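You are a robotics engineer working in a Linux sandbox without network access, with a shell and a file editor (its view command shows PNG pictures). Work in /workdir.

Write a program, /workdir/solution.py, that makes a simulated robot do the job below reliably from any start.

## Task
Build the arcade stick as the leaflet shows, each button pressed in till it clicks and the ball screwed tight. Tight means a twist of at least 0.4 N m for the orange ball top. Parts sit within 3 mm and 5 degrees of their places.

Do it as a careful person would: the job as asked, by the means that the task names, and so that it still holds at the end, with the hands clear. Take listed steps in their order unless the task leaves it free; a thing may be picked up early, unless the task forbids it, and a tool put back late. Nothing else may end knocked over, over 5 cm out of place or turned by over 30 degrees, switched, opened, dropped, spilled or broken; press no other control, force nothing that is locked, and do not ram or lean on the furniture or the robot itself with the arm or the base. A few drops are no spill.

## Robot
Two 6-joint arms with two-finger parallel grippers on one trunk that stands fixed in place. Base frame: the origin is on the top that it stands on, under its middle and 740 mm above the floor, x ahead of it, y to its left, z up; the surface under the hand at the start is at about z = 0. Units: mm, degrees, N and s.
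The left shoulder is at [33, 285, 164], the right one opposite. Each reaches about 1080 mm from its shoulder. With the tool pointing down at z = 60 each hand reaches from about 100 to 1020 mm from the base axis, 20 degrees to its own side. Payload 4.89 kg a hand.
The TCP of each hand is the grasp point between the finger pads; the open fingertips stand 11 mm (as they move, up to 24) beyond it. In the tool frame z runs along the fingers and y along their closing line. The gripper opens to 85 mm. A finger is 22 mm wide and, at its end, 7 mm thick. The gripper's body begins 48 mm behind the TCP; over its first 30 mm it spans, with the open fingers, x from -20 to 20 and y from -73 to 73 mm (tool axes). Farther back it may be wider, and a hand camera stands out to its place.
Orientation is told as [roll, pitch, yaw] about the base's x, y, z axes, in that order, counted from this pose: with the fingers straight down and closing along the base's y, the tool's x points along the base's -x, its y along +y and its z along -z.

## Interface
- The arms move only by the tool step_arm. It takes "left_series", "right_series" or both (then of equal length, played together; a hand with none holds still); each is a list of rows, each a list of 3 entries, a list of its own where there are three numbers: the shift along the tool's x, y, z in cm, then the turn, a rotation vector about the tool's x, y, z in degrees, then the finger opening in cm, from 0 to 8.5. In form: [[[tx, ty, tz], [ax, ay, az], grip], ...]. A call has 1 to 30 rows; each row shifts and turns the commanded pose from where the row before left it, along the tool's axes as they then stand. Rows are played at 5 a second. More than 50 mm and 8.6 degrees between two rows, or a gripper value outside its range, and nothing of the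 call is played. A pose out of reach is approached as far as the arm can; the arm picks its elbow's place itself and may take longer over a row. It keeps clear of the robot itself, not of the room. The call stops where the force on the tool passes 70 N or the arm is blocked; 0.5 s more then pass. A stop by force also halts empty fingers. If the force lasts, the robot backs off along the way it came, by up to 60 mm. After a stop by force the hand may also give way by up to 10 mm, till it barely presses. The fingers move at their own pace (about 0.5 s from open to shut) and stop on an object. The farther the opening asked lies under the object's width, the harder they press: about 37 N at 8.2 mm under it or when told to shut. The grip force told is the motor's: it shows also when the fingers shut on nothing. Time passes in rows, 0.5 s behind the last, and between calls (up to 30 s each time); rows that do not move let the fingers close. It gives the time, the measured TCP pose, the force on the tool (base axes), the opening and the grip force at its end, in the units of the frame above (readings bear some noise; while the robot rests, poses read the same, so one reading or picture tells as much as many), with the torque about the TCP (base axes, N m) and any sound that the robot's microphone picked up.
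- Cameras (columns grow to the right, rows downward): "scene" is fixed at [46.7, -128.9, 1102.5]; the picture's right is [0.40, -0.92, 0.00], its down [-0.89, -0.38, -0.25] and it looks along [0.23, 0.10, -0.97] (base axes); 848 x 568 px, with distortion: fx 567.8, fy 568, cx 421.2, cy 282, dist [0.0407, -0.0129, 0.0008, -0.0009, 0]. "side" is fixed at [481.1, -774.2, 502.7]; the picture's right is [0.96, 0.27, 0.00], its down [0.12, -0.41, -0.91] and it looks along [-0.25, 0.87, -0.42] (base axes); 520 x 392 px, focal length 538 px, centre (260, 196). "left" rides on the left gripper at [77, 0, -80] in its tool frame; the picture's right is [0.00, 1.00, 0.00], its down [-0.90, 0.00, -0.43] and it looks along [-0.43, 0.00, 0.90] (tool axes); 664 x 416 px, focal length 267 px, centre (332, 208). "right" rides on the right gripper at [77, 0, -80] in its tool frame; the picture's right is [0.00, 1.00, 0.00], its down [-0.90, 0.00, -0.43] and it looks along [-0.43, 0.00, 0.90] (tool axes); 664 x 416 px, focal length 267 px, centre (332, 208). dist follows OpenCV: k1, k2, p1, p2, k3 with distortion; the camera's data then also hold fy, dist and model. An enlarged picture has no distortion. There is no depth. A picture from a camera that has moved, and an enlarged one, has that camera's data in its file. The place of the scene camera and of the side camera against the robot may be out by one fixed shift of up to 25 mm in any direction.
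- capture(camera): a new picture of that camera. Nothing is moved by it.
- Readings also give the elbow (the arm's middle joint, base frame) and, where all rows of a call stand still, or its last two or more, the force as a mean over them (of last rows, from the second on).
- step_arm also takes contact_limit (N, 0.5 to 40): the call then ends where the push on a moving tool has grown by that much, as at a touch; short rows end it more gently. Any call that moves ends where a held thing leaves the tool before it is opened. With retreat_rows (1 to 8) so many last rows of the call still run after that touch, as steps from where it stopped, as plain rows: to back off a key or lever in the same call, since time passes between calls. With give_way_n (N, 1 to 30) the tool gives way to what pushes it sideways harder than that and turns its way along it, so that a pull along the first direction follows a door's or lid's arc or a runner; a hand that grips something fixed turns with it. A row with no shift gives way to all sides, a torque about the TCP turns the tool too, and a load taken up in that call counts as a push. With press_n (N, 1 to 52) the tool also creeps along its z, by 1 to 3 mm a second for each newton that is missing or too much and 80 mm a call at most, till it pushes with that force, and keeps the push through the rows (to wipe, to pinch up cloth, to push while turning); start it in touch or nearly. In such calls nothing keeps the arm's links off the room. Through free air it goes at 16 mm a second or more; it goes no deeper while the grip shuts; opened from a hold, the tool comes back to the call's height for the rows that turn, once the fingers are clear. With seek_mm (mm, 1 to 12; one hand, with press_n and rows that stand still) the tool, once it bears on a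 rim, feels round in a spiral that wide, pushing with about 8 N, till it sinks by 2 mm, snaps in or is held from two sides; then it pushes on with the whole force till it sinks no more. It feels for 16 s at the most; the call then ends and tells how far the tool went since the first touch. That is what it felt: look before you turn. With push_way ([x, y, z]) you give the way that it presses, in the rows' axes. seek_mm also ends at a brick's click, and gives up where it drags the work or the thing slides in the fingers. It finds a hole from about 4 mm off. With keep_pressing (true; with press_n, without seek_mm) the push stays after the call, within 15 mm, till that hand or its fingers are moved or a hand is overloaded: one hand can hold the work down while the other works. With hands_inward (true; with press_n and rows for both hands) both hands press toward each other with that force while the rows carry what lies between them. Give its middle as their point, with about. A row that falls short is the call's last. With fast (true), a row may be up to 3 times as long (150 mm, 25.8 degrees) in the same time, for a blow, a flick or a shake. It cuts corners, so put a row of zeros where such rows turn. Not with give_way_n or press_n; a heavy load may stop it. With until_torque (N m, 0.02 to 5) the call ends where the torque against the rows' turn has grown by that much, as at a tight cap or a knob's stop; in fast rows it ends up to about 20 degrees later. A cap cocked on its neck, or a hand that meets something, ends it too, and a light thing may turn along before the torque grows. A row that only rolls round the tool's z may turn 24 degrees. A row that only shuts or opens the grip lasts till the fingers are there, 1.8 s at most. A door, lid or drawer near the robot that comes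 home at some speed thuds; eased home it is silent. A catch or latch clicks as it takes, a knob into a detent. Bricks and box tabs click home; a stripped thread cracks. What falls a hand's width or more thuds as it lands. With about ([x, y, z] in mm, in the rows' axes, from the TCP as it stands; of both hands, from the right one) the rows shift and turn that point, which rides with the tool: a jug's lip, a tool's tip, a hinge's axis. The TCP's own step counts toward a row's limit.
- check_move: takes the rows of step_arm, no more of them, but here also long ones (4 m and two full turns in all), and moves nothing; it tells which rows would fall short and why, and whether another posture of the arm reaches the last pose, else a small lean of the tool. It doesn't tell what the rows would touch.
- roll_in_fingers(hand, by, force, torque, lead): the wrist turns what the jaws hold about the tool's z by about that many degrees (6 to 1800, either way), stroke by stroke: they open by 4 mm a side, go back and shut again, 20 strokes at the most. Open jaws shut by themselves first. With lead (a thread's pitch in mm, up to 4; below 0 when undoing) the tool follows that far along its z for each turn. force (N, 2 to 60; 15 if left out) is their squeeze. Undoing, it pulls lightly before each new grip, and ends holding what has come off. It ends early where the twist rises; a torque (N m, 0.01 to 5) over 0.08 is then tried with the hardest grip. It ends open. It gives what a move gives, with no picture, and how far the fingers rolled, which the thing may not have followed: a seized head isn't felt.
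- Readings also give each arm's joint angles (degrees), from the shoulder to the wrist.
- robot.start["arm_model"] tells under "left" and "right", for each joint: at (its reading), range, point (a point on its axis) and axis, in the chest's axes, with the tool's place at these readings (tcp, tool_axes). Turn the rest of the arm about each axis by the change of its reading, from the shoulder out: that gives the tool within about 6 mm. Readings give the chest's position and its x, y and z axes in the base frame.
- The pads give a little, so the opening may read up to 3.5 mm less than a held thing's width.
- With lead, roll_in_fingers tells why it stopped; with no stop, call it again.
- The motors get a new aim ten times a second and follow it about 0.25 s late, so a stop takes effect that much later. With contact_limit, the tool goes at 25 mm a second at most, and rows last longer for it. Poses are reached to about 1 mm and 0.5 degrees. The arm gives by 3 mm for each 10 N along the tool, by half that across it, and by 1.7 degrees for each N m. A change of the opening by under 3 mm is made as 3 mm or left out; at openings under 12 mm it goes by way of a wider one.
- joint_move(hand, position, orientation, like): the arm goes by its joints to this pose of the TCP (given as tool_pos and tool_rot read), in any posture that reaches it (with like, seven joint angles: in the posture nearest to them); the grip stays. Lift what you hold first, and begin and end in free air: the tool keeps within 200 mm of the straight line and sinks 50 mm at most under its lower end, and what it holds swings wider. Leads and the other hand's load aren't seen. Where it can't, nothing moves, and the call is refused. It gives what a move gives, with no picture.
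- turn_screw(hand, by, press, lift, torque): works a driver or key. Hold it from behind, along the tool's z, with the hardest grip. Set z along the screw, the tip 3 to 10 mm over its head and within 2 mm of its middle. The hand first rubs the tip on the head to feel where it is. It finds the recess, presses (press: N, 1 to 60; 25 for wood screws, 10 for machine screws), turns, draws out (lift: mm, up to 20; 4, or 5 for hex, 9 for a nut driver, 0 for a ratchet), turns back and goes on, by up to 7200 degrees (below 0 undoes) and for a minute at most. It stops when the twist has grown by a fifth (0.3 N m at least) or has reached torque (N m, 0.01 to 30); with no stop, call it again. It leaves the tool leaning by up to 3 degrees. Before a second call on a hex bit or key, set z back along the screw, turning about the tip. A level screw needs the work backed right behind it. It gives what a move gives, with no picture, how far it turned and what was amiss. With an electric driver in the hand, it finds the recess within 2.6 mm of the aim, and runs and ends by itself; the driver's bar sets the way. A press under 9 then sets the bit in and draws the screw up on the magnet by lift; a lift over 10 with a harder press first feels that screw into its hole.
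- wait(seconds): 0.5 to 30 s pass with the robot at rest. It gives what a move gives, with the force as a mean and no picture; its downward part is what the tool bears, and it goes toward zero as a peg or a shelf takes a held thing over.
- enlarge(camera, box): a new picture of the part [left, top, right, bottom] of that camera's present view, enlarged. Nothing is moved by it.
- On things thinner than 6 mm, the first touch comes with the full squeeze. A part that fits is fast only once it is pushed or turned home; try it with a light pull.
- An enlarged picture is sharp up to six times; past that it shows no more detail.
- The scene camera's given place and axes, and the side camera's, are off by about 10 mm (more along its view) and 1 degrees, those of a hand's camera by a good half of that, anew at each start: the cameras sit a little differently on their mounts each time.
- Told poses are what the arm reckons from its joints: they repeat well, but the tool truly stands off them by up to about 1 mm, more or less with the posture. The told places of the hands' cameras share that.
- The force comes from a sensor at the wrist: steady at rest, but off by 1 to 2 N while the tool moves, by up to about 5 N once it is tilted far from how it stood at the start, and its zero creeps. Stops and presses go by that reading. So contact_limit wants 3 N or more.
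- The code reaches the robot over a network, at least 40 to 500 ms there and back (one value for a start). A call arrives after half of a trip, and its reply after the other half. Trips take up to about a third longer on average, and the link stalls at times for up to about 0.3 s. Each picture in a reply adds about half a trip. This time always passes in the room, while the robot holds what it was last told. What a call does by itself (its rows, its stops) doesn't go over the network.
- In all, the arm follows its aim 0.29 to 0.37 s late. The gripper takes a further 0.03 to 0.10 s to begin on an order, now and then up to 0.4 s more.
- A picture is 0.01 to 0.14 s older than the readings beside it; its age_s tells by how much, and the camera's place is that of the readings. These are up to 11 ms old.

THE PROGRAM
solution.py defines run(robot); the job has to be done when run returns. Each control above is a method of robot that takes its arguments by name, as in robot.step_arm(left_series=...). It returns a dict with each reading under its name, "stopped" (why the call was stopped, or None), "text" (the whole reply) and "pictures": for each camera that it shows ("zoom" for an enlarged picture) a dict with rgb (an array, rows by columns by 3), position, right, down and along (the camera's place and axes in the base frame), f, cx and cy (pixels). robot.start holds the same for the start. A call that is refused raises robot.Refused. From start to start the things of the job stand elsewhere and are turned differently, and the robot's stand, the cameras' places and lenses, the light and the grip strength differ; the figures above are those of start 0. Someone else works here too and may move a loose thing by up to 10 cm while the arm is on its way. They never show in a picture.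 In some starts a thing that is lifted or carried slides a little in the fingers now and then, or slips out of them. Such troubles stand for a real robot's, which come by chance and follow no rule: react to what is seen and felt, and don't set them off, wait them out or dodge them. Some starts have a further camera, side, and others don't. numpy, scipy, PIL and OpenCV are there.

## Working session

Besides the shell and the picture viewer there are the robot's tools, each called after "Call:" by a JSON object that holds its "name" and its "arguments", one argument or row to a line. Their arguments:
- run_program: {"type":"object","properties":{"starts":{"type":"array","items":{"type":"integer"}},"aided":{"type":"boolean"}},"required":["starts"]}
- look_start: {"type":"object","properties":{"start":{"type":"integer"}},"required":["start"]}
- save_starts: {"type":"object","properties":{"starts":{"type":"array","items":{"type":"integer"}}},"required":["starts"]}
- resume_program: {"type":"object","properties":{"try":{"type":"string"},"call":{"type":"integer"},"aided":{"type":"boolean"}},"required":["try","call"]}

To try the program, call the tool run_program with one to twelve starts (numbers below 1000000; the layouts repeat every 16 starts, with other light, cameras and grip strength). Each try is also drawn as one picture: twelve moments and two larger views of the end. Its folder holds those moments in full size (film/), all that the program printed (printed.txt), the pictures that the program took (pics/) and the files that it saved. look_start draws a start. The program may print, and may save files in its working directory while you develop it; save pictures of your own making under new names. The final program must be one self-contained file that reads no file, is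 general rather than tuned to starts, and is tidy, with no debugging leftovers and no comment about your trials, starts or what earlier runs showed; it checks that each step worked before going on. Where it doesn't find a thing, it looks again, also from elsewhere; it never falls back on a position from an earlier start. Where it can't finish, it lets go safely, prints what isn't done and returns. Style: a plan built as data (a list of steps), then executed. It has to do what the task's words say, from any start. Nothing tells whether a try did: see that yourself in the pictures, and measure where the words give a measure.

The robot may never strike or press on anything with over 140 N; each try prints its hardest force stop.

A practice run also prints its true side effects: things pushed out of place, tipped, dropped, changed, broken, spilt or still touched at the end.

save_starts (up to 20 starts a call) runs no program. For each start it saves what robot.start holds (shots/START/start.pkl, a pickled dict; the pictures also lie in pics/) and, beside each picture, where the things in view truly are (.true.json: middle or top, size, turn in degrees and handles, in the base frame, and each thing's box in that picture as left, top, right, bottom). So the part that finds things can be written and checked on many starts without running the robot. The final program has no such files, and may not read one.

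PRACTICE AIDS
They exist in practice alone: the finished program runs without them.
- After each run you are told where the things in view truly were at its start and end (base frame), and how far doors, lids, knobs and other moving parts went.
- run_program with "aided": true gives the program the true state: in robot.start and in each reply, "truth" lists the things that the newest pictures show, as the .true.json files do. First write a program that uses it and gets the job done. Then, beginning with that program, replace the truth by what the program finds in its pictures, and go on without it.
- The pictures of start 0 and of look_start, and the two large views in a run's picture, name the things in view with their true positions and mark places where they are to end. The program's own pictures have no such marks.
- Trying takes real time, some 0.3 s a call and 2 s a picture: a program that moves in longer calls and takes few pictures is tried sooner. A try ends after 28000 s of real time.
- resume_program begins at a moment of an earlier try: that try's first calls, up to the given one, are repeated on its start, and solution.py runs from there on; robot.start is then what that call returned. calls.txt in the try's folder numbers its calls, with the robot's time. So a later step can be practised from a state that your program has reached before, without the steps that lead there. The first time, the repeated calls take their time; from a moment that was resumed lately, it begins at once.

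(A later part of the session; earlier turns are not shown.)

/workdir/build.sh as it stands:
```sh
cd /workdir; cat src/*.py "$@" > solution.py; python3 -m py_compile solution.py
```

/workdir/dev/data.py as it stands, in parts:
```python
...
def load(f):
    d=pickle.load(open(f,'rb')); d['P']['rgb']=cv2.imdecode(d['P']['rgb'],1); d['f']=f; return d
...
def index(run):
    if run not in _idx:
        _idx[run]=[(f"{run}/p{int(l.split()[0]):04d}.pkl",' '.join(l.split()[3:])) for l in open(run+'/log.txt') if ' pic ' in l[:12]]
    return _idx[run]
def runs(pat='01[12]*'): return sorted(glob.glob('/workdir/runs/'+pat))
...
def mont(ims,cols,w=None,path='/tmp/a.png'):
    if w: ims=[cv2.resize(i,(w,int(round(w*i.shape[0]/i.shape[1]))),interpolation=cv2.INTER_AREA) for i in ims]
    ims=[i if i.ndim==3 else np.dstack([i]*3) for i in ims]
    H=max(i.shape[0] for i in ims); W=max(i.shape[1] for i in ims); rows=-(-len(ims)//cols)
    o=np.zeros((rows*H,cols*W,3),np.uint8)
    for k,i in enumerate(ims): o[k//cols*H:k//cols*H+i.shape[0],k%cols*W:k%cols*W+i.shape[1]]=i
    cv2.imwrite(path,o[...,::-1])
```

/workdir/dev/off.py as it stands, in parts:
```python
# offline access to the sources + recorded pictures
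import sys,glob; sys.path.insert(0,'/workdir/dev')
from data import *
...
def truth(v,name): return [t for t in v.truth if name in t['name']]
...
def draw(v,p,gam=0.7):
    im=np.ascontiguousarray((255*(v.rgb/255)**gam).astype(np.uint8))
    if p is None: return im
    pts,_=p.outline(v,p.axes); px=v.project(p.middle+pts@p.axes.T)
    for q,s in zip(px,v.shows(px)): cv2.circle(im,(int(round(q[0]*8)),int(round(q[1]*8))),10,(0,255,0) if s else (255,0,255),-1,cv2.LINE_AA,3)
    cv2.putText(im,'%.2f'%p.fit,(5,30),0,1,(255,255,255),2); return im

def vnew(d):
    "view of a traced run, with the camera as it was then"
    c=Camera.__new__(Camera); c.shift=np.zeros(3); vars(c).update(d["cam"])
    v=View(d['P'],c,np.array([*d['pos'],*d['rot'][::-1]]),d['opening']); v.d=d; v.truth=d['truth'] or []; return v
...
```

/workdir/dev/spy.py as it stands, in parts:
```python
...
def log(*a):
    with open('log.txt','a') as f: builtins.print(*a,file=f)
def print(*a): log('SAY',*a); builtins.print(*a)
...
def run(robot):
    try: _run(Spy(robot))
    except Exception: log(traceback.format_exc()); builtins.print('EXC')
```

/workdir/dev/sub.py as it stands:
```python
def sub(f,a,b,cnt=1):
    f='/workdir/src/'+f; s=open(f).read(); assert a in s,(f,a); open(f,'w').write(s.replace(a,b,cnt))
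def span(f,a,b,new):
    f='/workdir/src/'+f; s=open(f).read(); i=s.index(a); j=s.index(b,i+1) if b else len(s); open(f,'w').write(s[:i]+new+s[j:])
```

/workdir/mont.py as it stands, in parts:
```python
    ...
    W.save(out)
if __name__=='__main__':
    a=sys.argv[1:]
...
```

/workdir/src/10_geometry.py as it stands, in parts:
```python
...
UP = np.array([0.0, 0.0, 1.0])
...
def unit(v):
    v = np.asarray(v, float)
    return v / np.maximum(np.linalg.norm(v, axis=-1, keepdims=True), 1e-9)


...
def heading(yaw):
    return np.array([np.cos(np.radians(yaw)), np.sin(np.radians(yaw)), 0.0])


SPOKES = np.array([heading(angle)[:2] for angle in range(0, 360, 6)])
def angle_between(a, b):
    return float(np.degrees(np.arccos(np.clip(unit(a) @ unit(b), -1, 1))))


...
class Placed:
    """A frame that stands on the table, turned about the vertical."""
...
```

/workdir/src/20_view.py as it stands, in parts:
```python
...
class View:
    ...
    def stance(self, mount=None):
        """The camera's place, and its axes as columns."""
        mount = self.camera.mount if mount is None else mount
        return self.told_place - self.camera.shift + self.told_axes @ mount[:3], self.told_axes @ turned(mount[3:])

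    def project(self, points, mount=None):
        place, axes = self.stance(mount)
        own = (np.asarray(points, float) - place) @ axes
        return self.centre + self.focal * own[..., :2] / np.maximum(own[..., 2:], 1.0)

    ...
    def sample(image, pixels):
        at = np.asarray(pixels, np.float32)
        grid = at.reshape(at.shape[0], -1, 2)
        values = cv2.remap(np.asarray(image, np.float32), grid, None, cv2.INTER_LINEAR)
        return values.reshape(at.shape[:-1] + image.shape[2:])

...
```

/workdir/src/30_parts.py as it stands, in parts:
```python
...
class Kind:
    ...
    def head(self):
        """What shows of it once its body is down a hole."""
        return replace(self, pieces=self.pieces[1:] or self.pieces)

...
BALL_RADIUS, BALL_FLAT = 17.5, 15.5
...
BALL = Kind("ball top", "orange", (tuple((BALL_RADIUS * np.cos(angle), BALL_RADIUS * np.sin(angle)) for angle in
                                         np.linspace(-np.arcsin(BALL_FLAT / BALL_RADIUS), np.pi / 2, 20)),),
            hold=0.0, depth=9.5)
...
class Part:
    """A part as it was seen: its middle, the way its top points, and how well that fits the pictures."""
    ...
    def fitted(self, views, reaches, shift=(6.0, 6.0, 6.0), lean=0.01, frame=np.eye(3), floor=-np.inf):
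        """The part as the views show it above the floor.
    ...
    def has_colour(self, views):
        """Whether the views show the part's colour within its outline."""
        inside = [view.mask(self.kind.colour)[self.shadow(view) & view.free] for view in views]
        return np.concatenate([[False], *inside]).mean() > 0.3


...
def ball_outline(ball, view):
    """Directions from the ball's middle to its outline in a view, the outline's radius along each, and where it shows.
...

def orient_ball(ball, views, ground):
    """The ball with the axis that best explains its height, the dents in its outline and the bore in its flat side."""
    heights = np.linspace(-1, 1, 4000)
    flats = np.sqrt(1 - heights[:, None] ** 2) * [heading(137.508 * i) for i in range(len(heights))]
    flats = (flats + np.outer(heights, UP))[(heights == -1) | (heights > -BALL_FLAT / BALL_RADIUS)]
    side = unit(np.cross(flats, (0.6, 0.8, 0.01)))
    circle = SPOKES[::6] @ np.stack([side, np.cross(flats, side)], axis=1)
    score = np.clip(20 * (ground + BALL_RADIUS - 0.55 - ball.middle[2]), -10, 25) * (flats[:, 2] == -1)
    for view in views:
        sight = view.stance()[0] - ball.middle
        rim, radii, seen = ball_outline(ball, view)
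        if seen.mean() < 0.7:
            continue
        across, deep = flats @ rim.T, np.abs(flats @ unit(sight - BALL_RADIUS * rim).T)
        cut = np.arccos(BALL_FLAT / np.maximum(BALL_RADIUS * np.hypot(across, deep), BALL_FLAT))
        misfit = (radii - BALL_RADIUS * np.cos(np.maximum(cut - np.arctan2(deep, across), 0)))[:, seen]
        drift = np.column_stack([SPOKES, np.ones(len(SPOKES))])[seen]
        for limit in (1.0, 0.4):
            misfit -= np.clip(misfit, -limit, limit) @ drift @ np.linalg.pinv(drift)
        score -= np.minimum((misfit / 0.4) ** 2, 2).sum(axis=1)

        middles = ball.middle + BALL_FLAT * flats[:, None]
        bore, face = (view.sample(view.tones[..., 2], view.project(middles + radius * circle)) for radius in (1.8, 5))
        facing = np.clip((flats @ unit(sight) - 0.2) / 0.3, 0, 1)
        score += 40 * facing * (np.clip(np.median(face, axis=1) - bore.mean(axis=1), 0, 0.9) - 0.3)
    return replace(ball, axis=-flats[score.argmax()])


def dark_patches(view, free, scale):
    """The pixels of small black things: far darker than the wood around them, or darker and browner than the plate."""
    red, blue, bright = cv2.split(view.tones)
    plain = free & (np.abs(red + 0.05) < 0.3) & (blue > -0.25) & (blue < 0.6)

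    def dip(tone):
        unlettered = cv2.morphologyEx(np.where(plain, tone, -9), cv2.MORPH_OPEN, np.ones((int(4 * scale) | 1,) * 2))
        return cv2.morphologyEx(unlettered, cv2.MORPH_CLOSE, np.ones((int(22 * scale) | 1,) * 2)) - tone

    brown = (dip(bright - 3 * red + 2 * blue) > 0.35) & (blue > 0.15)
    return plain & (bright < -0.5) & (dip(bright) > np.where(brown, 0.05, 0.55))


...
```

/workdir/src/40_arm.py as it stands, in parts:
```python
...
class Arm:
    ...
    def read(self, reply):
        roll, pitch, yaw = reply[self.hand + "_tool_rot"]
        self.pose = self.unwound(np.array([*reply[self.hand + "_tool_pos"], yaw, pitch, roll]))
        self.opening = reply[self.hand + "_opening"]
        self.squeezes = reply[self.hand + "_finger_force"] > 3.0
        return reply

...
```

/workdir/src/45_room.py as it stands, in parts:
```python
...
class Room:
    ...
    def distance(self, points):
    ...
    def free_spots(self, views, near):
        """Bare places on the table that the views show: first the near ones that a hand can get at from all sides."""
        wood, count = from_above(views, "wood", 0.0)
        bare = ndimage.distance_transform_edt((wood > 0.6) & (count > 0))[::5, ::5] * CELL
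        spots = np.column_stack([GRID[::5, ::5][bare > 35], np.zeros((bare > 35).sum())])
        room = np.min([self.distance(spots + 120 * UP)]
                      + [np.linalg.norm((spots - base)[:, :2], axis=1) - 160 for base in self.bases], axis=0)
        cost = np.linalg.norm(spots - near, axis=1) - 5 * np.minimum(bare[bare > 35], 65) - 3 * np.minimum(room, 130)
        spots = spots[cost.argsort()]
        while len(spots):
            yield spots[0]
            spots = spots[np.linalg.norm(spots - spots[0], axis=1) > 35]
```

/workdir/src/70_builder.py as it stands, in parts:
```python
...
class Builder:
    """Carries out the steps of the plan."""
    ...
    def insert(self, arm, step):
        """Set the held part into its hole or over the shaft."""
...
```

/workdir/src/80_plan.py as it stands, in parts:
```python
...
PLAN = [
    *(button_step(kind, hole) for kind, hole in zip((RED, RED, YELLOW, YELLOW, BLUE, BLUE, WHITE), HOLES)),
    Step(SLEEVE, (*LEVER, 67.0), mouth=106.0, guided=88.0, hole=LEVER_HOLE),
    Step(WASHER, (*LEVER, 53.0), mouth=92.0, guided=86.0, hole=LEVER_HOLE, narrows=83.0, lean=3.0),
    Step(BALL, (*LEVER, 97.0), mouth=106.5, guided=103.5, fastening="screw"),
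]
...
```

```bash
cd /workdir; cat dev/data.py | head -30; grep -h "^# find_flat" runs/03[4-9]*/log.txt | awk '{$1="";$2=""; print}' | sed 's/.*->//' | head -0; for d in runs/034_start1* runs/039_start1*; do echo -n "${d#runs/} "; grep -m1 "^# find_flat" $d/log.txt | sed 's/.*->//; s/<ball top//'; done; cat > /tmp/t12.py <<'EOF'
import sys; sys.path.insert(0,'/workdir/dev')
from off import *
import re
def ballviews(run):
    L=open(f'/workdir/runs/{run}/log.txt').read().split('\n'); out=[]; cur=[]
    for l in L:
        m=re.match(r'\s+(\d+) pic . (inspectZ|find_flatZ) ball',l)
        if m: cur.append(int(m[1]))
        if l.startswith('# find_flat'):
            v=[float(x) for x in re.findall(r'-?\d+\.?\d*',l.split('->')[1])]
            out.append(([vnew(load(f'/workdir/runs/{run}/p{n:04d}.pkl')) for n in cur],Part(BALL,np.array(v[:3]),unit(v[3:6]),v[6])))
        if l.startswith('# inspect'): cur=[]
    return out
if __name__=='__main__':
    V,p=ballviews('039_start122')[0]
    mont([draw(v,replace(p,axis=UP)) for v in V])
EOF
python3 /tmp/t12.py
```

```text
import pickle,glob,cv2,numpy as np,os
def load(f):
    d=pickle.load(open(f,'rb')); d['P']['rgb']=cv2.imdecode(d['P']['rgb'],1); d['f']=f; return d
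_idx={}
def index(run):
    if run not in _idx:
        _idx[run]=[(f"{run}/p{int(l.split()[0]):04d}.pkl",' '.join(l.split()[3:])) for l in open(run+'/log.txt') if ' pic ' in l[:12]]
    return _idx[run]
def runs(pat='01[12]*'): return sorted(glob.glob('/workdir/runs/'+pat))
def pics(run,tag): return [load(f) for f,t in index(run) if t.startswith(tag)]
def mont(ims,cols,w=None,path='/tmp/a.png'):
    if w: ims=[cv2.resize(i,(w,int(round(w*i.shape[0]/i.shape[1]))),interpolation=cv2.INTER_AREA) for i in ims]
    ims=[i if i.ndim==3 else np.dstack([i]*3) for i in ims]
    H=max(i.shape[0] for i in ims); W=max(i.shape[1] for i in ims); rows=-(-len(ims)//cols)
    o=np.zeros((rows*H,cols*W,3),np.uint8)
    for k,i in enumerate(ims): o[k//cols*H:k//cols*H+i.shape[0],k%cols*W:k%cols*W+i.shape[1]]=i
    cv2.imwrite(path,o[...,::-1])
034_start100   [367.1 287.2  16.4] ax[  0   0 100] fit0.90> 
034_start101   [172.2 299.5  16.3] ax[  0   0 100] fit0.93> 
034_start102   [314.2 298.4  16.4] ax[  0   0 100] fit0.95> 
034_start103   [158.2  49.5  16.1] ax[  0   0 100] fit0.65> 
034_start104   [438.4  63.5  15.6] ax[  0   0 100] fit0.74> 
034_start105   [448.8 237.3  17.4] ax[-96  27  11] fit0.92> 
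034_start106   [199.6 162.2  16. ] ax[  0   0 100] fit0.83> 
034_start107   [461.3 165.1  15.6] ax[  0   0 100] fit0.50> 
034_start108 034_start109   [372.2 258.8  16.5] ax[  0   0 100] fit0.85> 
034_start110   [254.6 170.2  16.2] ax[11 94 31] fit0.90> 
034_start111   [159.8 333.4  16. ] ax[  0   0 100] fit0.92> 
039_start112   [233.2 443.7  15.5] ax[  0   0 100] fit1.00> 
039_start113   [437.9  76.5  16.2] ax[  0   0 100] fit0.92> 
039_start114   [372.9 285.3  16. ] ax[  0   0 100] fit0.99> 
039_start115   [432.5  52.3  16.3] ax[  0   0 100] fit0.85> 
039_start116   [368.8 286.1  16.3] ax[  0   0 100] fit0.98> 
039_start117   [172.1 299.7  16.1] ax[  0   0 100] fit0.97> 
039_start118   [314.  298.1  16. ] ax[  0   0 100] fit0.99> 
039_start119   [157.8  50.2  16. ] ax[  0   0 100] fit0.98> 
039_start120   [437.4  63.3  16.1] ax[  0   0 100] fit0.90> 
039_start121   [449.1 237.2  17.1] ax[-94  32  13] fit0.99> 
039_start122   [200.3 162.1  16.4] ax[-79  59  18] fit0.91> 
039_start123   [461.5 164.4  16.3] ax[  0   0 100] fit0.96> Traceback (most recent call last):
  File "/tmp/t12.py", line 16, in <module>
    mont([draw(v,replace(p,axis=UP)) for v in V])
    ~~~~^^^^^^^^^^^^^^^^^^^^^^^^^^^^^^^^^^^^^^^^^
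TypeError: mont() missing 1 required positional argument: 'cols'
```

View /tmp/a.png

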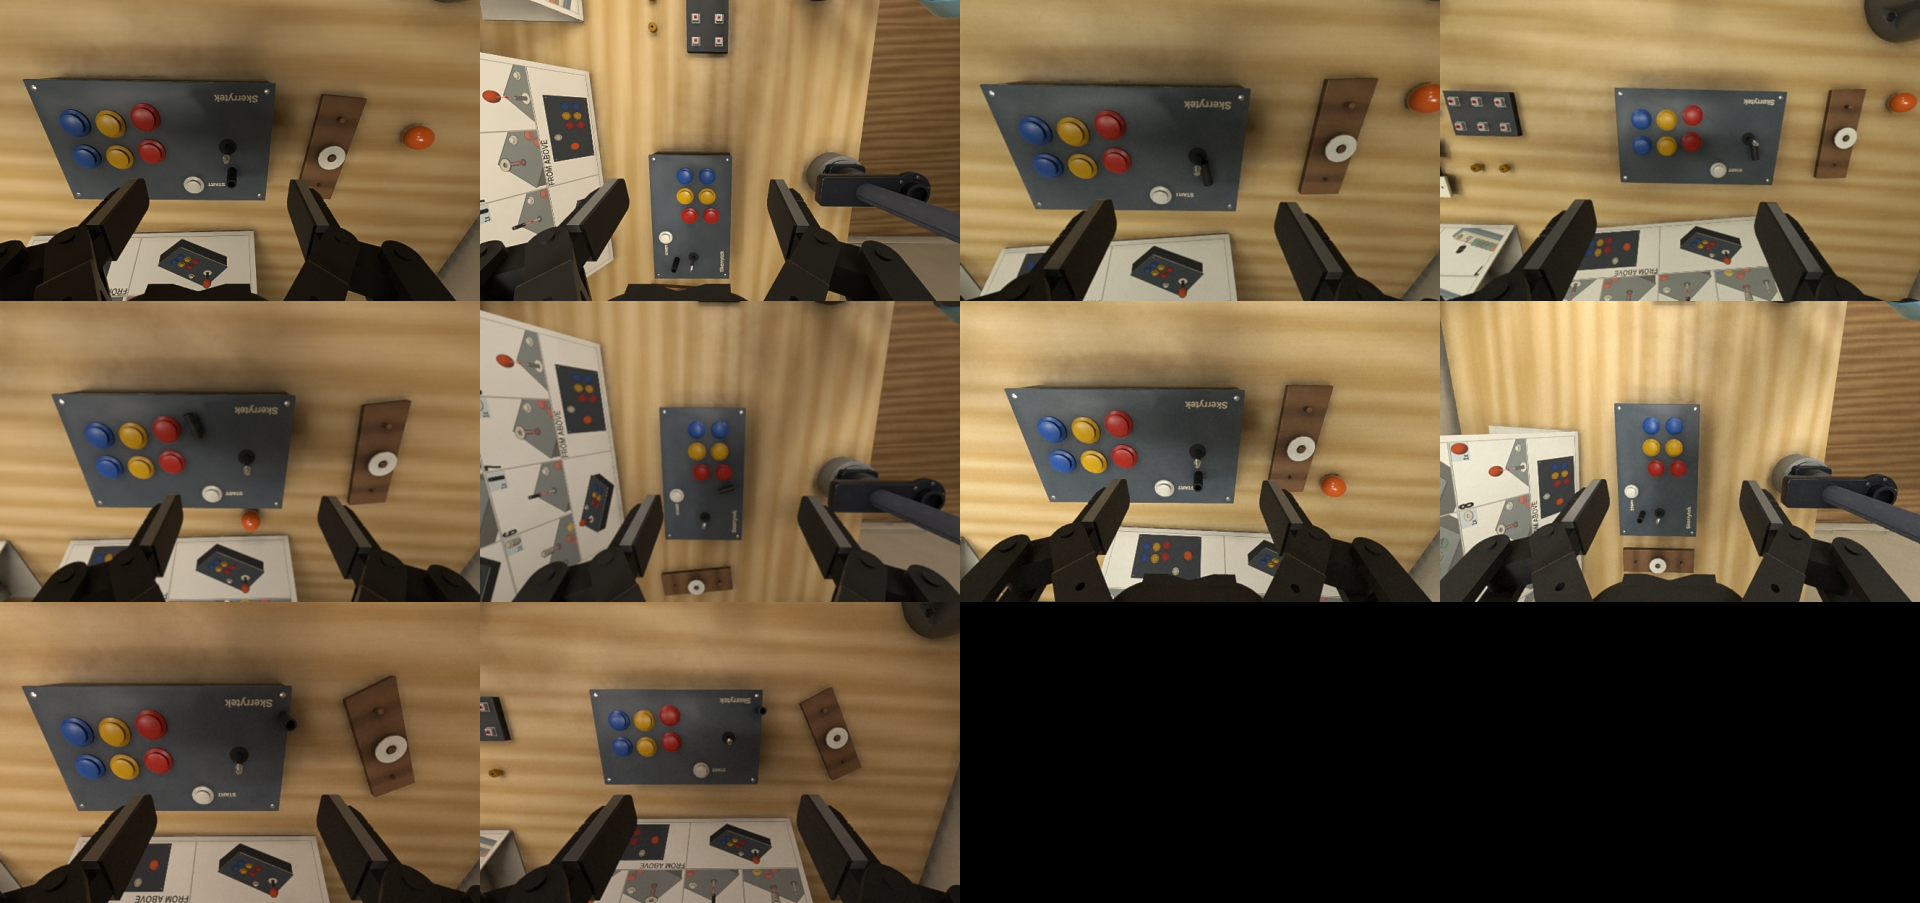

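```bash
cd /workdir; sed -i 's/    V,p=ballviews.*/    ims=[]\n    for r in ("039_start122","034_start110"):\n        V,p=ballviews(r)[0]; print(len(V),[v.pose.round() for v in V][0]); ims+=[np.uint8(v.rgb[:,100:564]) for v in V]+[np.zeros((416,464,3),np.uint8)]*(8-len(V))/; s/    mont(.*/    mont(ims,4,400)/' /tmp/t12.py; python3 /tmp/t12.py
```

```text
7 [191. 189. 136. -75.  -0.   0.]
7 [245. 199. 136. -75.  -0.   0.]
```

View /tmp/a.png

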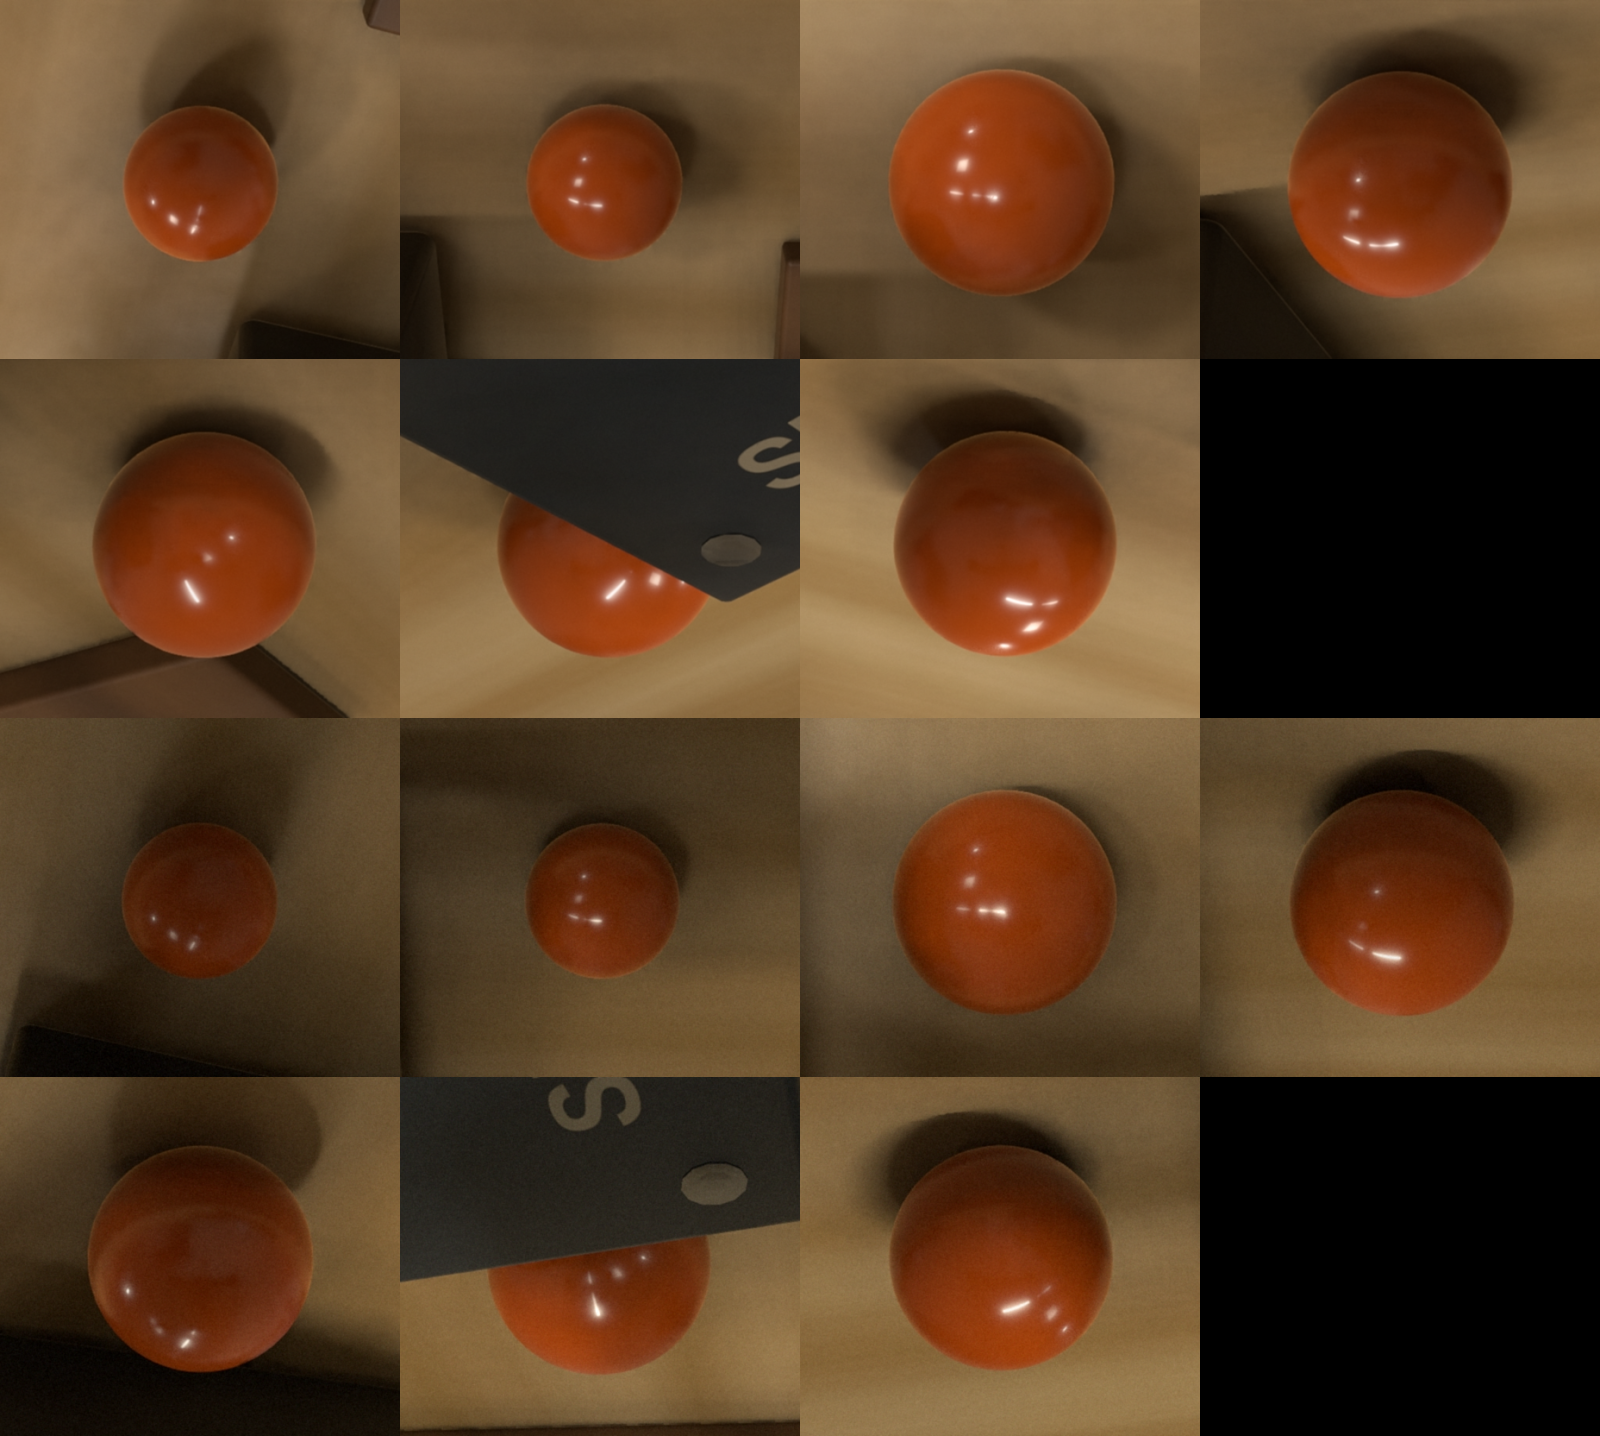

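```bash
cd /workdir; cat > /tmp/t13.py <<'EOF'
exec(open('/tmp/t12.py').read().split("if __name__")[0])
import inspect as I
src=open('/workdir/src/30_parts.py').read(); src=src[src.index('def orient_ball'):src.index('def dark_patches')]
src=src.replace("        score -= np.minimum((misfit / 0.4) ** 2, 2).sum(axis=1)","        A=-np.minimum((misfit / 0.4) ** 2, 2).sum(axis=1); score+=A").replace("        score += 40 * facing * (np.clip(np.median(face, axis=1) - bore.mean(axis=1), 0, 0.9) - 0.3)","        Bq=40 * facing * (np.clip(np.median(face, axis=1) - bore.mean(axis=1), 0, 0.9) - 0.3); score+=Bq; T.append((seen.mean(),A,Bq))").replace("    return replace","    b=score.argmax(); print('best',-flats[b],score[b],score[0]); [print('  seen %.2f dent %.0f vs %.0f bore %.0f'%(s,A[b],A[0],Bq[b])) for s,A,Bq in T]\n    return replace").replace("    for view in views","    T=[]\n    for view in views")
exec(src)
for r in ("039_start122","034_start110","039_start121"):
    V,p=ballviews(r)[0]; p=replace(p,axis=UP).fitted(V,(1.5,1)); print(r,p.middle); orient_ball(p,V,0)
EOF
python3 /tmp/t13.py
```

```text
039_start122 [200.25 162.1   16.46]
best [-0.79  0.59  0.18] -82.83537324816079 -84.53188433525445
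  seen 1.00 dent -2 vs -2 bore -0
  seen 1.00 dent -2 vs -2 bore -0
  seen 1.00 dent -1 vs -1 bore -0
  seen 1.00 dent -25 vs -25 bore -0
  seen 1.00 dent -38 vs -49 bore -0
  seen 0.98 dent -11 vs -14 bore -3
034_start110 [254.61 170.25  16.23]
best [0.11 0.94 0.31] -88.54652269652564 -91.87190323185244
  seen 1.00 dent -3 vs -3 bore -0
  seen 1.00 dent -11 vs -13 bore -0
  seen 1.00 dent -12 vs -12 bore -0
  seen 1.00 dent -22 vs -33 bore -0
  seen 0.98 dent -20 vs -20 bore -0
  seen 1.00 dent -20 vs -25 bore -0
039_start121 [449.16 237.21  17.07]
best [-0.94  0.32  0.13] -6.863279706296446 -40.91681120875229
  seen 1.00 dent -2 vs -7 bore -0
  seen 1.00 dent -2 vs -2 bore -0
  seen 1.00 dent -5 vs -5 bore -0
  seen 1.00 dent -7 vs -7 bore -0
  seen 1.00 dent -6 vs -16 bore -0
  seen 0.97 dent -2 vs -2 bore 17
```

```bash
cd /workdir; cat > /tmp/t14.py <<'EOF'
exec(open('/tmp/t12.py').read().split("if __name__")[0])
from multiprocessing import Pool
heights = np.linspace(-1, 1, 4000)
flats = np.sqrt(1 - heights[:, None] ** 2) * [heading(137.508 * i) for i in range(len(heights))]
flats = (flats + np.outer(heights, UP))[(heights == -1) | (heights > -BALL_FLAT / BALL_RADIUS)]
def job(run):
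    out=[]
    try: BV=ballviews(run)
    except Exception as e: return out
    for k,(V,p) in enumerate(BV):
        ts=[t for v in V for t in truth(v,'ball')]
        n=int(run.split('start')[1])
        if ts: tilt=ts[0].get('tilt'); 
        elif k==0: tilt=82 if n%16==9 else 0
        else: continue
        if len(V)<3: continue
        q=replace(p,axis=UP).fitted(V,(1.5,1))
        out.append(dict(run=run,k=k,tilt=tilt,said=p.axis,ball=q.middle,files=[v.d['f'] for v in V],t=ts[0] if ts else None))
    return out
R=[os.path.basename(r) for r in runs('0[23]*') if os.path.exists(r+'/log.txt') and int(os.path.basename(r)[:3])>=24]
with Pool(8) as P: D=sum(P.map(job,R),[])
pickle.dump(D,open('/tmp/balls.pkl','wb')); print(len(D)); print([d['t'] for d in D if d['t'] and d['tilt']>20][0])
for d in D:
    s=angle_between(d['said'],UP)
    if d['tilt']>5 or s>5: print(d['run'],d['k'],'true',d['tilt'],'said %.0f'%s,'z %.1f'%d['ball'][2],len(d['files']))
print(np.sort([d['ball'][2] for d in D if d['tilt']<5]).round(1))
EOF
python3 /tmp/t14.py; nproc
```

```text
121
{'name': 'orange ball top', 'centre': [448.0, 238.0, 17.0], 'size': [35.0, 35.0, 33.0], 'yaw': -108.0, 'tilt': 85, 'foot_top_z': [-2.0, 36.0]}
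024_start9 0 true 85 said 83 z 17.0 7
025_start19 0 true 0 said 55 z 16.1 6
025_start19 1 true 49 said 35 z 17.4 7
034_start105 0 true 82 said 84 z 17.4 7
034_start110 0 true 0 said 72 z 16.2 7
035_start108 2 true 34 said 77 z 17.4 6
036_start32 2 true 131 said 133 z 16.9 7
036_start32 3 true 49 said 28 z 17.6 7
036_start32 4 true 49 said 29 z 17.3 7
036_start32 5 true 49 said 33 z 17.3 7
036_start34 1 true 131 said 128 z 17.0 7
036_start34 2 true 32 said 47 z 17.1 6
036_start34 3 true 65 said 55 z 17.0 6
036_start35 1 true 155 said 156 z 17.6 6
036_start35 2 true 49 said 31 z 17.2 7
036_start35 3 true 85 said 83 z 17.5 7
036_start36 1 true 180 said 178 z 17.2 6
036_start36 2 true 65 said 67 z 17.3 6
036_start41 0 true 85 said 83 z 17.2 7
036_start41 1 true 49 said 49 z 17.2 6
037_start33 1 true 108 said 108 z 17.5 6
037_start33 2 true 108 said 111 z 17.5 6
037_start36 1 true 155 said 155 z 17.4 6
037_start36 2 true 155 said 155 z 17.4 6
037_start36 3 true 65 said 48 z 17.1 6
037_start36 4 true 108 said 108 z 17.5 7
037_start38 1 true 85 said 87 z 17.3 5
037_start42 1 true 108 said 99 z 16.9 3
037_start42 2 true 108 said 99 z 16.8 3
037_start42 3 true 108 said 100 z 16.8 3
037_start42 4 true 108 said 103 z 16.8 4
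037_start42 5 true 108 said 96 z 16.8 3
037_start42 6 true 108 said 96 z 16.9 3
037_start42 7 true 108 said 99 z 16.8 3
037_start43 1 true 131 said 132 z 69.5 7
037_start43 2 true 32 said 31 z 17.4 6
037_start44 2 true 108 said 69 z 17.6 6
037_start44 3 true 49 said 30 z 16.8 7
037_start57 0 true 85 said 80 z 18.2 6
037_start57 2 true 155 said 155 z 18.1 7
037_start57 3 true 63 said 55 z 17.9 5
039_start121 0 true 82 said 83 z 17.1 6
039_start122 0 true 0 said 80 z 16.5 7
[15.5 15.5 15.5 15.5 15.6 15.6 15.6 15.6 15.6 15.6 15.6 15.6 15.6 15.7 15.7 15.7 15.8 15.8 15.8 15.8 15.9 15.9 15.9 15.9 15.9 15.9 16.  16.  16.  16.  16.  16.  16.  16.  16.  16.  16.  16.  16.
 16.1 16.1 16.1 16.1 16.1 16.1 16.1 16.1 16.1 16.1 16.1 16.2 16.2 16.2 16.2 16.2 16.2 16.2 16.2 16.3 16.3 16.3 16.3 16.3 16.3 16.3 16.3 16.4 16.4 16.4 16.4 16.4 16.4 16.5 16.5 16.5 16.6 16.6 16.6
 16.7 16.7 16.8]
2
```

```bash
cd /workdir; cat > /tmp/t15.py <<'EOF'
exec(open('/tmp/t14.py').read().split("def job")[0])
side = unit(np.cross(flats, (0.6, 0.8, 0.01))); circle = SPOKES[::6] @ np.stack([side, np.cross(flats, side)], axis=1)
def job(d):
    ball=Part(BALL,d['ball']); out=[]
    for f in d['files']:
        view=vnew(load(f)); sight = view.stance()[0] - ball.middle
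        rim, radii, seen = ball_outline(ball, view)
        if seen.mean() < 0.7: continue
        across, deep = flats @ rim.T, np.abs(flats @ unit(sight - BALL_RADIUS * rim).T)
        cut = np.arccos(BALL_FLAT / np.maximum(BALL_RADIUS * np.hypot(across, deep), BALL_FLAT))
        misfit = (radii - BALL_RADIUS * np.cos(np.maximum(cut - np.arctan2(deep, across), 0)))[:, seen]
        drift = np.column_stack([SPOKES, np.ones(len(SPOKES))])[seen]
        for limit in (1.0, 0.4): misfit -= np.clip(misfit, -limit, limit) @ drift @ np.linalg.pinv(drift)
        A=np.minimum((misfit / 0.4) ** 2, 2).sum(axis=1)
        middles = ball.middle + BALL_FLAT * flats[:, None]
        bore, face = (view.sample(view.tones[..., 2], view.project(middles + radius * circle)) for radius in (1.8, 5))
        facing = np.clip((flats @ unit(sight) - 0.2) / 0.3, 0, 1)
        out.append((np.float32(A),np.float32(40 * facing * (np.clip(np.median(face, axis=1) - bore.mean(axis=1), 0, 0.9) - 0.3))))
    return out
D=pickle.load(open('/tmp/balls.pkl','rb'))
if not os.path.exists('/tmp/balls2.pkl'):
    with Pool(2) as P: pickle.dump(P.map(job,D),open('/tmp/balls2.pkl','wb'))
E=pickle.load(open('/tmp/balls2.pkl','rb'))
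for slope,z0,norm in [(20,16.95,0),(20,16.95,6),(50,16.85,0),(50,16.85,6),(40,16.9,4),(40,16.9,8)]:
    bad=[];mu=[];ml=[]
    for d,e in zip(D,E):
        z=d['ball'][2]; z-=52*(z>50)
        s=np.clip(slope*(z0-z),-10,60)*(flats[:,2]==-1)
        for A,Bq in e: s=s-A/(max(1,A.min()/norm) if norm else 1)+Bq
        t=angle_between(-flats[s.argmax()],UP); m=s[0]-s[1:].max()
        (mu if d['tilt']<5 else ml).append(m)
        if abs(t-d['tilt'])>12: bad.append((d['tilt'],int(t)))
    print(slope,z0,norm,bad,'\n   upright margins',np.sort(mu)[:6].round(),'lying',np.sort(ml)[-5:].round())
EOF
python3 /tmp/t15.py
```

```text
20 16.95 0 [(49, 34), (0, 71), (34, 76), (49, 28), (49, 28), (49, 32), (32, 46), (49, 30), (65, 47), (108, 68), (49, 30), (0, 79)] 
   upright margins [-3. -2.  2.  2.  3.  3.] lying [-4. -3. -3. -3. -1.]
20 16.95 6 [(49, 34), (34, 78), (49, 28), (49, 28), (49, 34), (32, 46), (49, 30), (65, 47), (108, 0), (108, 73), (108, 0), (108, 68), (49, 30)] 
   upright margins [3. 3. 3. 3. 5. 6.] lying [-1. -1. -0.  0.  0.]
50 16.85 0 [(49, 34), (34, 76), (49, 28), (49, 28), (49, 32), (32, 46), (49, 30), (65, 47), (108, 68), (49, 30)] 
   upright margins [4. 4. 4. 8. 8. 9.] lying [-7. -5. -5. -3. -2.]
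50 16.85 6 [(49, 34), (34, 78), (49, 28), (49, 28), (49, 34), (32, 46), (49, 30), (65, 47), (108, 73), (108, 0), (108, 68), (49, 30)] 
   upright margins [ 4.  4.  5.  9. 10. 13.] lying [-3. -3. -2. -0.  1.]
40 16.9 4 [(49, 34), (34, 78), (49, 28), (49, 28), (49, 34), (32, 46), (49, 32), (65, 47), (108, 0), (108, 0), (108, 73), (108, 0), (108, 0), (108, 68), (49, 30)] 
   upright margins [ 5.  6.  6. 10. 10. 12.] lying [-1.  0.  1.  2.  3.]
40 16.9 8 [(49, 34), (34, 78), (49, 28), (49, 28), (49, 34), (32, 46), (49, 30), (65, 47), (108, 0), (108, 73), (108, 0), (108, 68), (49, 30)] 
   upright margins [ 5.  5.  5.  8.  9. 12.] lying [-2. -1. -1.  1.  1.]
```

```bash
cd /workdir; cat > /tmp/e.py <<'EOF'
exec(open('dev/sub.py').read())
sub('30_parts.py','np.clip(20 * (ground + BALL_RADIUS - 0.55 - ball.middle[2]), -10, 25)','np.clip(50 * (ground + BALL_RADIUS - 0.65 - ball.middle[2]), -10, 60)')
sub('45_room.py','''        """Bare places on the table that the views show: first the near ones that a hand can get at from all sides."""''','''        """Bare places on the table that the views show: first the near ones with room all round them."""''')
sub('45_room.py','room = np.min([self.distance(spots + 120 * UP)]','room = np.min([self.distance(spots + 120 * UP), spots[:, 0] - 100]')
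EOF
python3 /tmp/e.py; ./build.sh; awk 'length>120{print FILENAME": "FNR": "length}' src/*.py; python3 - <<'EOF'
import ast,re,collections
s=open('/workdir/solution.py').read(); t=ast.parse(s)
names=collections.Counter(re.findall(r'[A-Za-z_]\w*',s))
print([n for n,c in names.items() if c==1 and re.search(r'(def |class |import .*|^|, |self\.)'+n+r'\b( =|\(|,|:)',s,re.M) and n in {x.id for x in ast.walk(t) if isinstance(x,ast.Name) and isinstance(x.ctx,ast.Store)}|{x.name for x in ast.walk(t) if isinstance(x,(ast.FunctionDef,ast.ClassDef))}|{x.attr for x in ast.walk(t) if isinstance(x,ast.Attribute) and isinstance(x.ctx,ast.Store)}])
for f in ast.walk(t):
    if isinstance(f,ast.FunctionDef):
        st={x.id for x in ast.walk(f) if isinstance(x,ast.Name) and isinstance(x.ctx,ast.Store)}|{a.arg for a in f.args.args}
        ld={x.id for x in ast.walk(f) if isinstance(x,ast.Name) and isinstance(x.ctx,ast.Load)}
        u=st-ld-{'_','self'}
        if u: print(f.name,u)
EOF
grep -h "^# \(inspect\|at_seat\)" runs/039_start1*/log.txt | grep -c None; for d in runs/039_start1*; do echo -n "$(grep -c '^# inspect.*None' $d/log.txt)/$(grep -c seek_mm $d/log.txt)/$(grep -c snap $d/log.txt) "; done
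```

```text
[]
26
1/1/7 2/0/7 2/2/7 2/2/7 0/2/7 2/1/7 0/3/7 0/2/7 0/0/7 1/2/7 1/1/7 2/3/7 
```

```bash
cd /workdir; cat > dev/exp_case.py <<'EOF'

# pretend that the case was moved: spoil the believed place in mid carry
_hover=Builder.hover; MOVE={}
def hover(s,arm,seat,in_tool,z):
    m=MOVE.pop(tuple(seat),None) if arm.held else None
    if m is not None:
        c=s.room.case; s.room.case=Placed(c.x+m[0],c.y+m[1],c.yaw+m[2]); log('SAY MOVE',m)
    return _hover(s,arm,seat,in_tool,z)
Builder.hover=hover
_plain=_run
def _run(robot):
    rng=np.random.default_rng(int(abs(robot.start['right_tool_pos'][0]*10+robot.start['left_tool_pos'][1]*1000)))
    for i,r in zip(rng.permutation([0,3,6,8,9]),(8,15,41,70,100)): MOVE[tuple(PLAN[i].seat)]=np.array([*(r*heading(rng.uniform(0,360))[:2]),rng.uniform(-0.2,0.2)*r])
    _plain(robot)
EOF
./build.sh dev/spy.py dev/exp_case.py
```

```text
(no output)
```

Call:
{"name": "run_program", "arguments": {
  "starts": [45,46,47],
  "aided": true
}}

```text
start 45: the program ran to its end; ended at 984 s after 575 calls; force stops 0; side effects: none; picture: runs/040_start45/film.png
truly, at the start (base frame, mm): lever sleeve middle [129.0, 170.0, 15.0], turned -96.0 degrees; dust washer middle [249.0, 250.0, 23.0], turned -110.0 degrees; small white button middle [414.0, 192.0, 15.0], turned 25.0 degrees; orange ball top middle [372.0, 259.0, 17.0], turned 18.0 degrees; red arcade button middle [402.0, -183.0, 15.0], turned -39.0 degrees; red arcade button middle [422.0, 39.0, 15.0], turned -175.0 degrees; yellow arcade button middle [232.0, -168.0, 15.0], turned 20.0 degrees; yellow arcade button middle [93.0, -155.0, 15.0], turned 167.0 degrees; blue arcade button middle [418.0, -40.0, 15.0], turned 18.0 degrees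; blue arcade button middle [88.0, -19.0, 15.0], turned -15.0 degrees; arcade stick leaflet middle [570.0, 17.0, 133.0], turned -90.0 degrees; brass nut middle [325.0, -340.0, 6.0], turned -90.0 degrees; brass nut middle [325.0, -395.0, 6.0], turned -90.0 degrees; keypad leaflet middle [554.0, -560.0, 133.0], turned -90.0 degrees; key switch middle [242.0, -315.0, 13.0], turned -90.0 degrees; key switch middle [242.0, -355.0, 13.0], turned -90.0 degrees
truly, at the end (base frame, mm): lever sleeve middle [245.0, 116.0, 67.0], turned -89.0 degrees; dust washer middle [245.0, 116.0, 53.0], turned -86.0 degrees; small white button middle [301.0, 71.0, 45.0], turned 26.0 degrees; orange ball top middle [245.0, 116.0, 98.0], turned 54.0 degrees; red arcade button middle [210.0, 22.0, 45.0], turned -32.0 degrees; red arcade button middle [253.0, 22.0, 45.0], turned -173.0 degrees; yellow arcade button middle [261.0, -19.0, 45.0], turned 20.0 degrees; yellow arcade button middle [218.0, -19.0, 45.0], turned 169.0 degrees; blue arcade button middle [219.0, -60.0, 45.0], turned 17.0 degrees; blue arcade button middle [262.0, -60.0, 45.0], turned -33.0 degrees; arcade stick case middle [250.0, 34.0, 46.0], turned -89.0 degrees; peg board middle [249.0, 250.0, 13.0], turned -110.0 degrees; arcade stick leaflet middle [570.0, 17.0, 133.0], turned -90.0 degrees
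red button: the case was not where it had been
white button: the case was not where it had been
washer: the case was not where it had been
ball top: the case was not where it had been
The arcade stick is built.

start 46: the program ran to its end; ended at 806 s after 545 calls; force stops 0; side effects: none; picture: runs/040_start46/film.png
truly, at the start (base frame, mm): lever sleeve middle [443.0, 57.0, 15.0], turned -101.0 degrees; dust washer middle [293.0, 283.0, 23.0], turned -102.0 degrees; small white button middle [104.0, 77.0, 15.0], turned 116.0 degrees; orange ball top middle [254.0, 171.0, 17.0], turned -58.0 degrees; red arcade button middle [270.0, -213.0, 15.0], turned 21.0 degrees; red arcade button middle [460.0, 2.0, 15.0], turned 62.0 degrees; yellow arcade button middle [77.0, -266.0, 15.0], turned 143.0 degrees; yellow arcade button middle [439.0, -85.0, 15.0], turned -96.0 degrees; blue arcade button middle [333.0, -258.0, 15.0], turned -7.0 degrees; blue arcade button middle [259.0, -287.0, 15.0], turned 123.0 degrees; keypad leaflet middle [604.0, -610.0, 133.0], turned -90.0 degrees; switch plate middle [413.0, -610.0, 17.0], turned -90.0 degrees; brass nut middle [375.0, -445.0, 6.0], turned -90.0 degrees; board rest middle [375.0, -610.0, 7.0], turned -90.0 degrees; brass nut middle [375.0, -390.0, 6.0], turned -90.0 degrees; arcade stick case middle [300.0, -15.0, 46.0], turned -90.0 degrees
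truly, at the end (base frame, mm): lever sleeve middle [294.0, 67.0, 67.0], turned -119.0 degrees; dust washer middle [294.0, 67.0, 53.0], turned -103.0 degrees; small white button middle [351.0, 21.0, 45.0], turned 125.0 degrees; orange ball top middle [295.0, 67.0, 98.0], turned -70.0 degrees; red arcade button middle [302.0, -27.0, 45.0], turned 21.0 degrees; red arcade button middle [259.0, -27.0, 45.0], turned 59.0 degrees; yellow arcade button middle [267.0, -68.0, 45.0], turned -114.0 degrees; yellow arcade button middle [310.0, -68.0, 45.0], turned -101.0 degrees; blue arcade button middle [311.0, -109.0, 45.0], turned -11.0 degrees; blue arcade button middle [268.0, -109.0, 45.0], turned 126.0 degrees; arcade stick case middle [299.0, -15.0, 46.0], turned -90.0 degrees; peg board middle [293.0, 283.0, 13.0], turned -102.0 degrees; arcade stick leaflet middle [611.0, -41.0, 133.0], turned -93.0 degrees
red button: the case was not where it had been
white button: the case was not where it had been
ball top: the case was not where it had been
The arcade stick is built.

start 47: the program ran to its end; ended at 1 s after 1 calls; force stops 0; side effects: none; picture: runs/040_start47/film.png
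truly, at the start (base frame, mm): lever sleeve middle [98.0, 201.0, 15.0], turned -46.0 degrees; dust washer middle [309.0, 279.0, 23.0], turned -85.0 degrees; small white button middle [463.0, 148.0, 15.0], turned 81.0 degrees; orange ball top middle [160.0, 333.0, 17.0], turned -12.0 degrees; red arcade button middle [444.0, -41.0, 15.0], turned -89.0 degrees; red arcade button middle [294.0, -197.0, 15.0], turned 103.0 degrees; yellow arcade button middle [160.0, -87.0, 15.0], turned -133.0 degrees; yellow arcade button middle [364.0, -172.0, 15.0], turned 17.0 degrees; blue arcade button middle [78.0, 70.0, 15.0], turned 113.0 degrees; blue arcade button middle [149.0, -27.0, 15.0], turned 180.0 degrees; arcade stick leaflet middle [593.0, 97.0, 133.0], turned -89.0 degrees; peg board middle [309.0, 279.0, 13.0], turned -85.0 degrees; brass nut middle [375.0, -340.0, 6.0], turned -90.0 degrees; arcade stick case middle [300.0, 35.0, 46.0], turned -90.0 degrees; brass nut middle [375.0, -395.0, 6.0], turned -90.0 degrees; key switch middle [292.0, -315.0, 13.0], turned -90.0 degrees
truly, at the end (base frame, mm): lever sleeve middle [98.0, 201.0, 15.0], turned -46.0 degrees; dust washer middle [309.0, 279.0, 23.0], turned -85.0 degrees; small white button middle [463.0, 148.0, 15.0], turned 81.0 degrees; orange ball top middle [160.0, 333.0, 17.0], turned -12.0 degrees; red arcade button middle [444.0, -41.0, 15.0], turned -89.0 degrees; red arcade button middle [294.0, -197.0, 15.0], turned 103.0 degrees; yellow arcade button middle [160.0, -87.0, 15.0], turned -133.0 degrees; yellow arcade button middle [364.0, -172.0, 15.0], turned 17.0 degrees; blue arcade button middle [78.0, 70.0, 15.0], turned 113.0 degrees; blue arcade button middle [149.0, -27.0, 15.0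], turned 180.0 degrees; arcade stick leaflet middle [593.0, 97.0, 133.0], turned -89.0 degrees; peg board middle [309.0, 279.0, 13.0], turned -85.0 degrees
Stopped: the left arm has no clear way. Not done: red button, red button, yellow button, yellow button, blue button, blue button, white button, sleeve, washer, ball top.
```

Call:
{"name": "save_starts", "arguments": {
  "starts": [47,300,301,302,303,304,305,306,307,308,309,310,311,312,313,314,315,63,79,95]
}}

```text
shots/47: start.pkl, pics/000_scene.true.json, pics/000_right.true.json, pics/000_left.true.json, pics/000_side.true.json
shots/300: start.pkl, pics/000_scene.true.json, pics/000_right.true.json, pics/000_left.true.json, pics/000_side.true.json
shots/301: start.pkl, pics/000_scene.true.json, pics/000_right.true.json, pics/000_left.true.json, pics/000_side.true.json
shots/302: start.pkl, pics/000_scene.true.json, pics/000_right.true.json, pics/000_left.true.json, pics/000_side.true.json
shots/303: start.pkl, pics/000_scene.true.json, pics/000_right.true.json, pics/000_left.true.json, pics/000_side.true.json
shots/304: start.pkl, pics/000_scene.true.json, pics/000_right.true.json, pics/000_left.true.json, pics/000_side.true.json
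start 305: the simulator could not run this start; take another
shots/306: start.pkl, pics/000_scene.true.json, pics/000_right.true.json, pics/000_left.true.json, pics/000_side.true.json
shots/307: start.pkl, pics/000_scene.true.json, pics/000_right.true.json, pics/000_left.true.json, pics/000_side.true.json
shots/308: start.pkl, pics/000_scene.true.json, pics/000_right.true.json, pics/000_left.true.json, pics/000_side.true.json
shots/309: start.pkl, pics/000_scene.true.json, pics/000_right.true.json, pics/000_left.true.json, pics/000_side.true.json
shots/310: start.pkl, pics/000_scene.true.json, pics/000_right.true.json, pics/000_left.true.json, pics/000_side.true.json
shots/311: start.pkl, pics/000_scene.true.json, pics/000_right.true.json, pics/000_left.true.json, pics/000_side.true.json
shots/312: start.pkl, pics/000_scene.true.json, pics/000_right.true.json, pics/000_left.true.json, pics/000_side.true.json
shots/313: start.pkl, pics/000_scene.true.json, pics/000_right.true.json, pics/000_left.true.json, pics/000_side.true.json
shots/314: start.pkl, pics/000_scene.true.json, pics/000_right.true.json, pics/000_left.true.json, pics/000_side.true.json
shots/315: start.pkl, pics/000_scene.true.json, pics/000_right.true.json, pics/000_left.true.json, pics/000_side.true.json
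shots/63: start.pkl, pics/000_scene.true.json, pics/000_right.true.json, pics/000_left.true.json, pics/000_side.true.json
shots/79: start.pkl, pics/000_scene.true.json, pics/000_right.true.json, pics/000_left.true.json, pics/000_side.true.json
shots/95: start.pkl, pics/000_scene.true.json, pics/000_right.true.json, pics/000_left.true.json, pics/000_side.true.json
```

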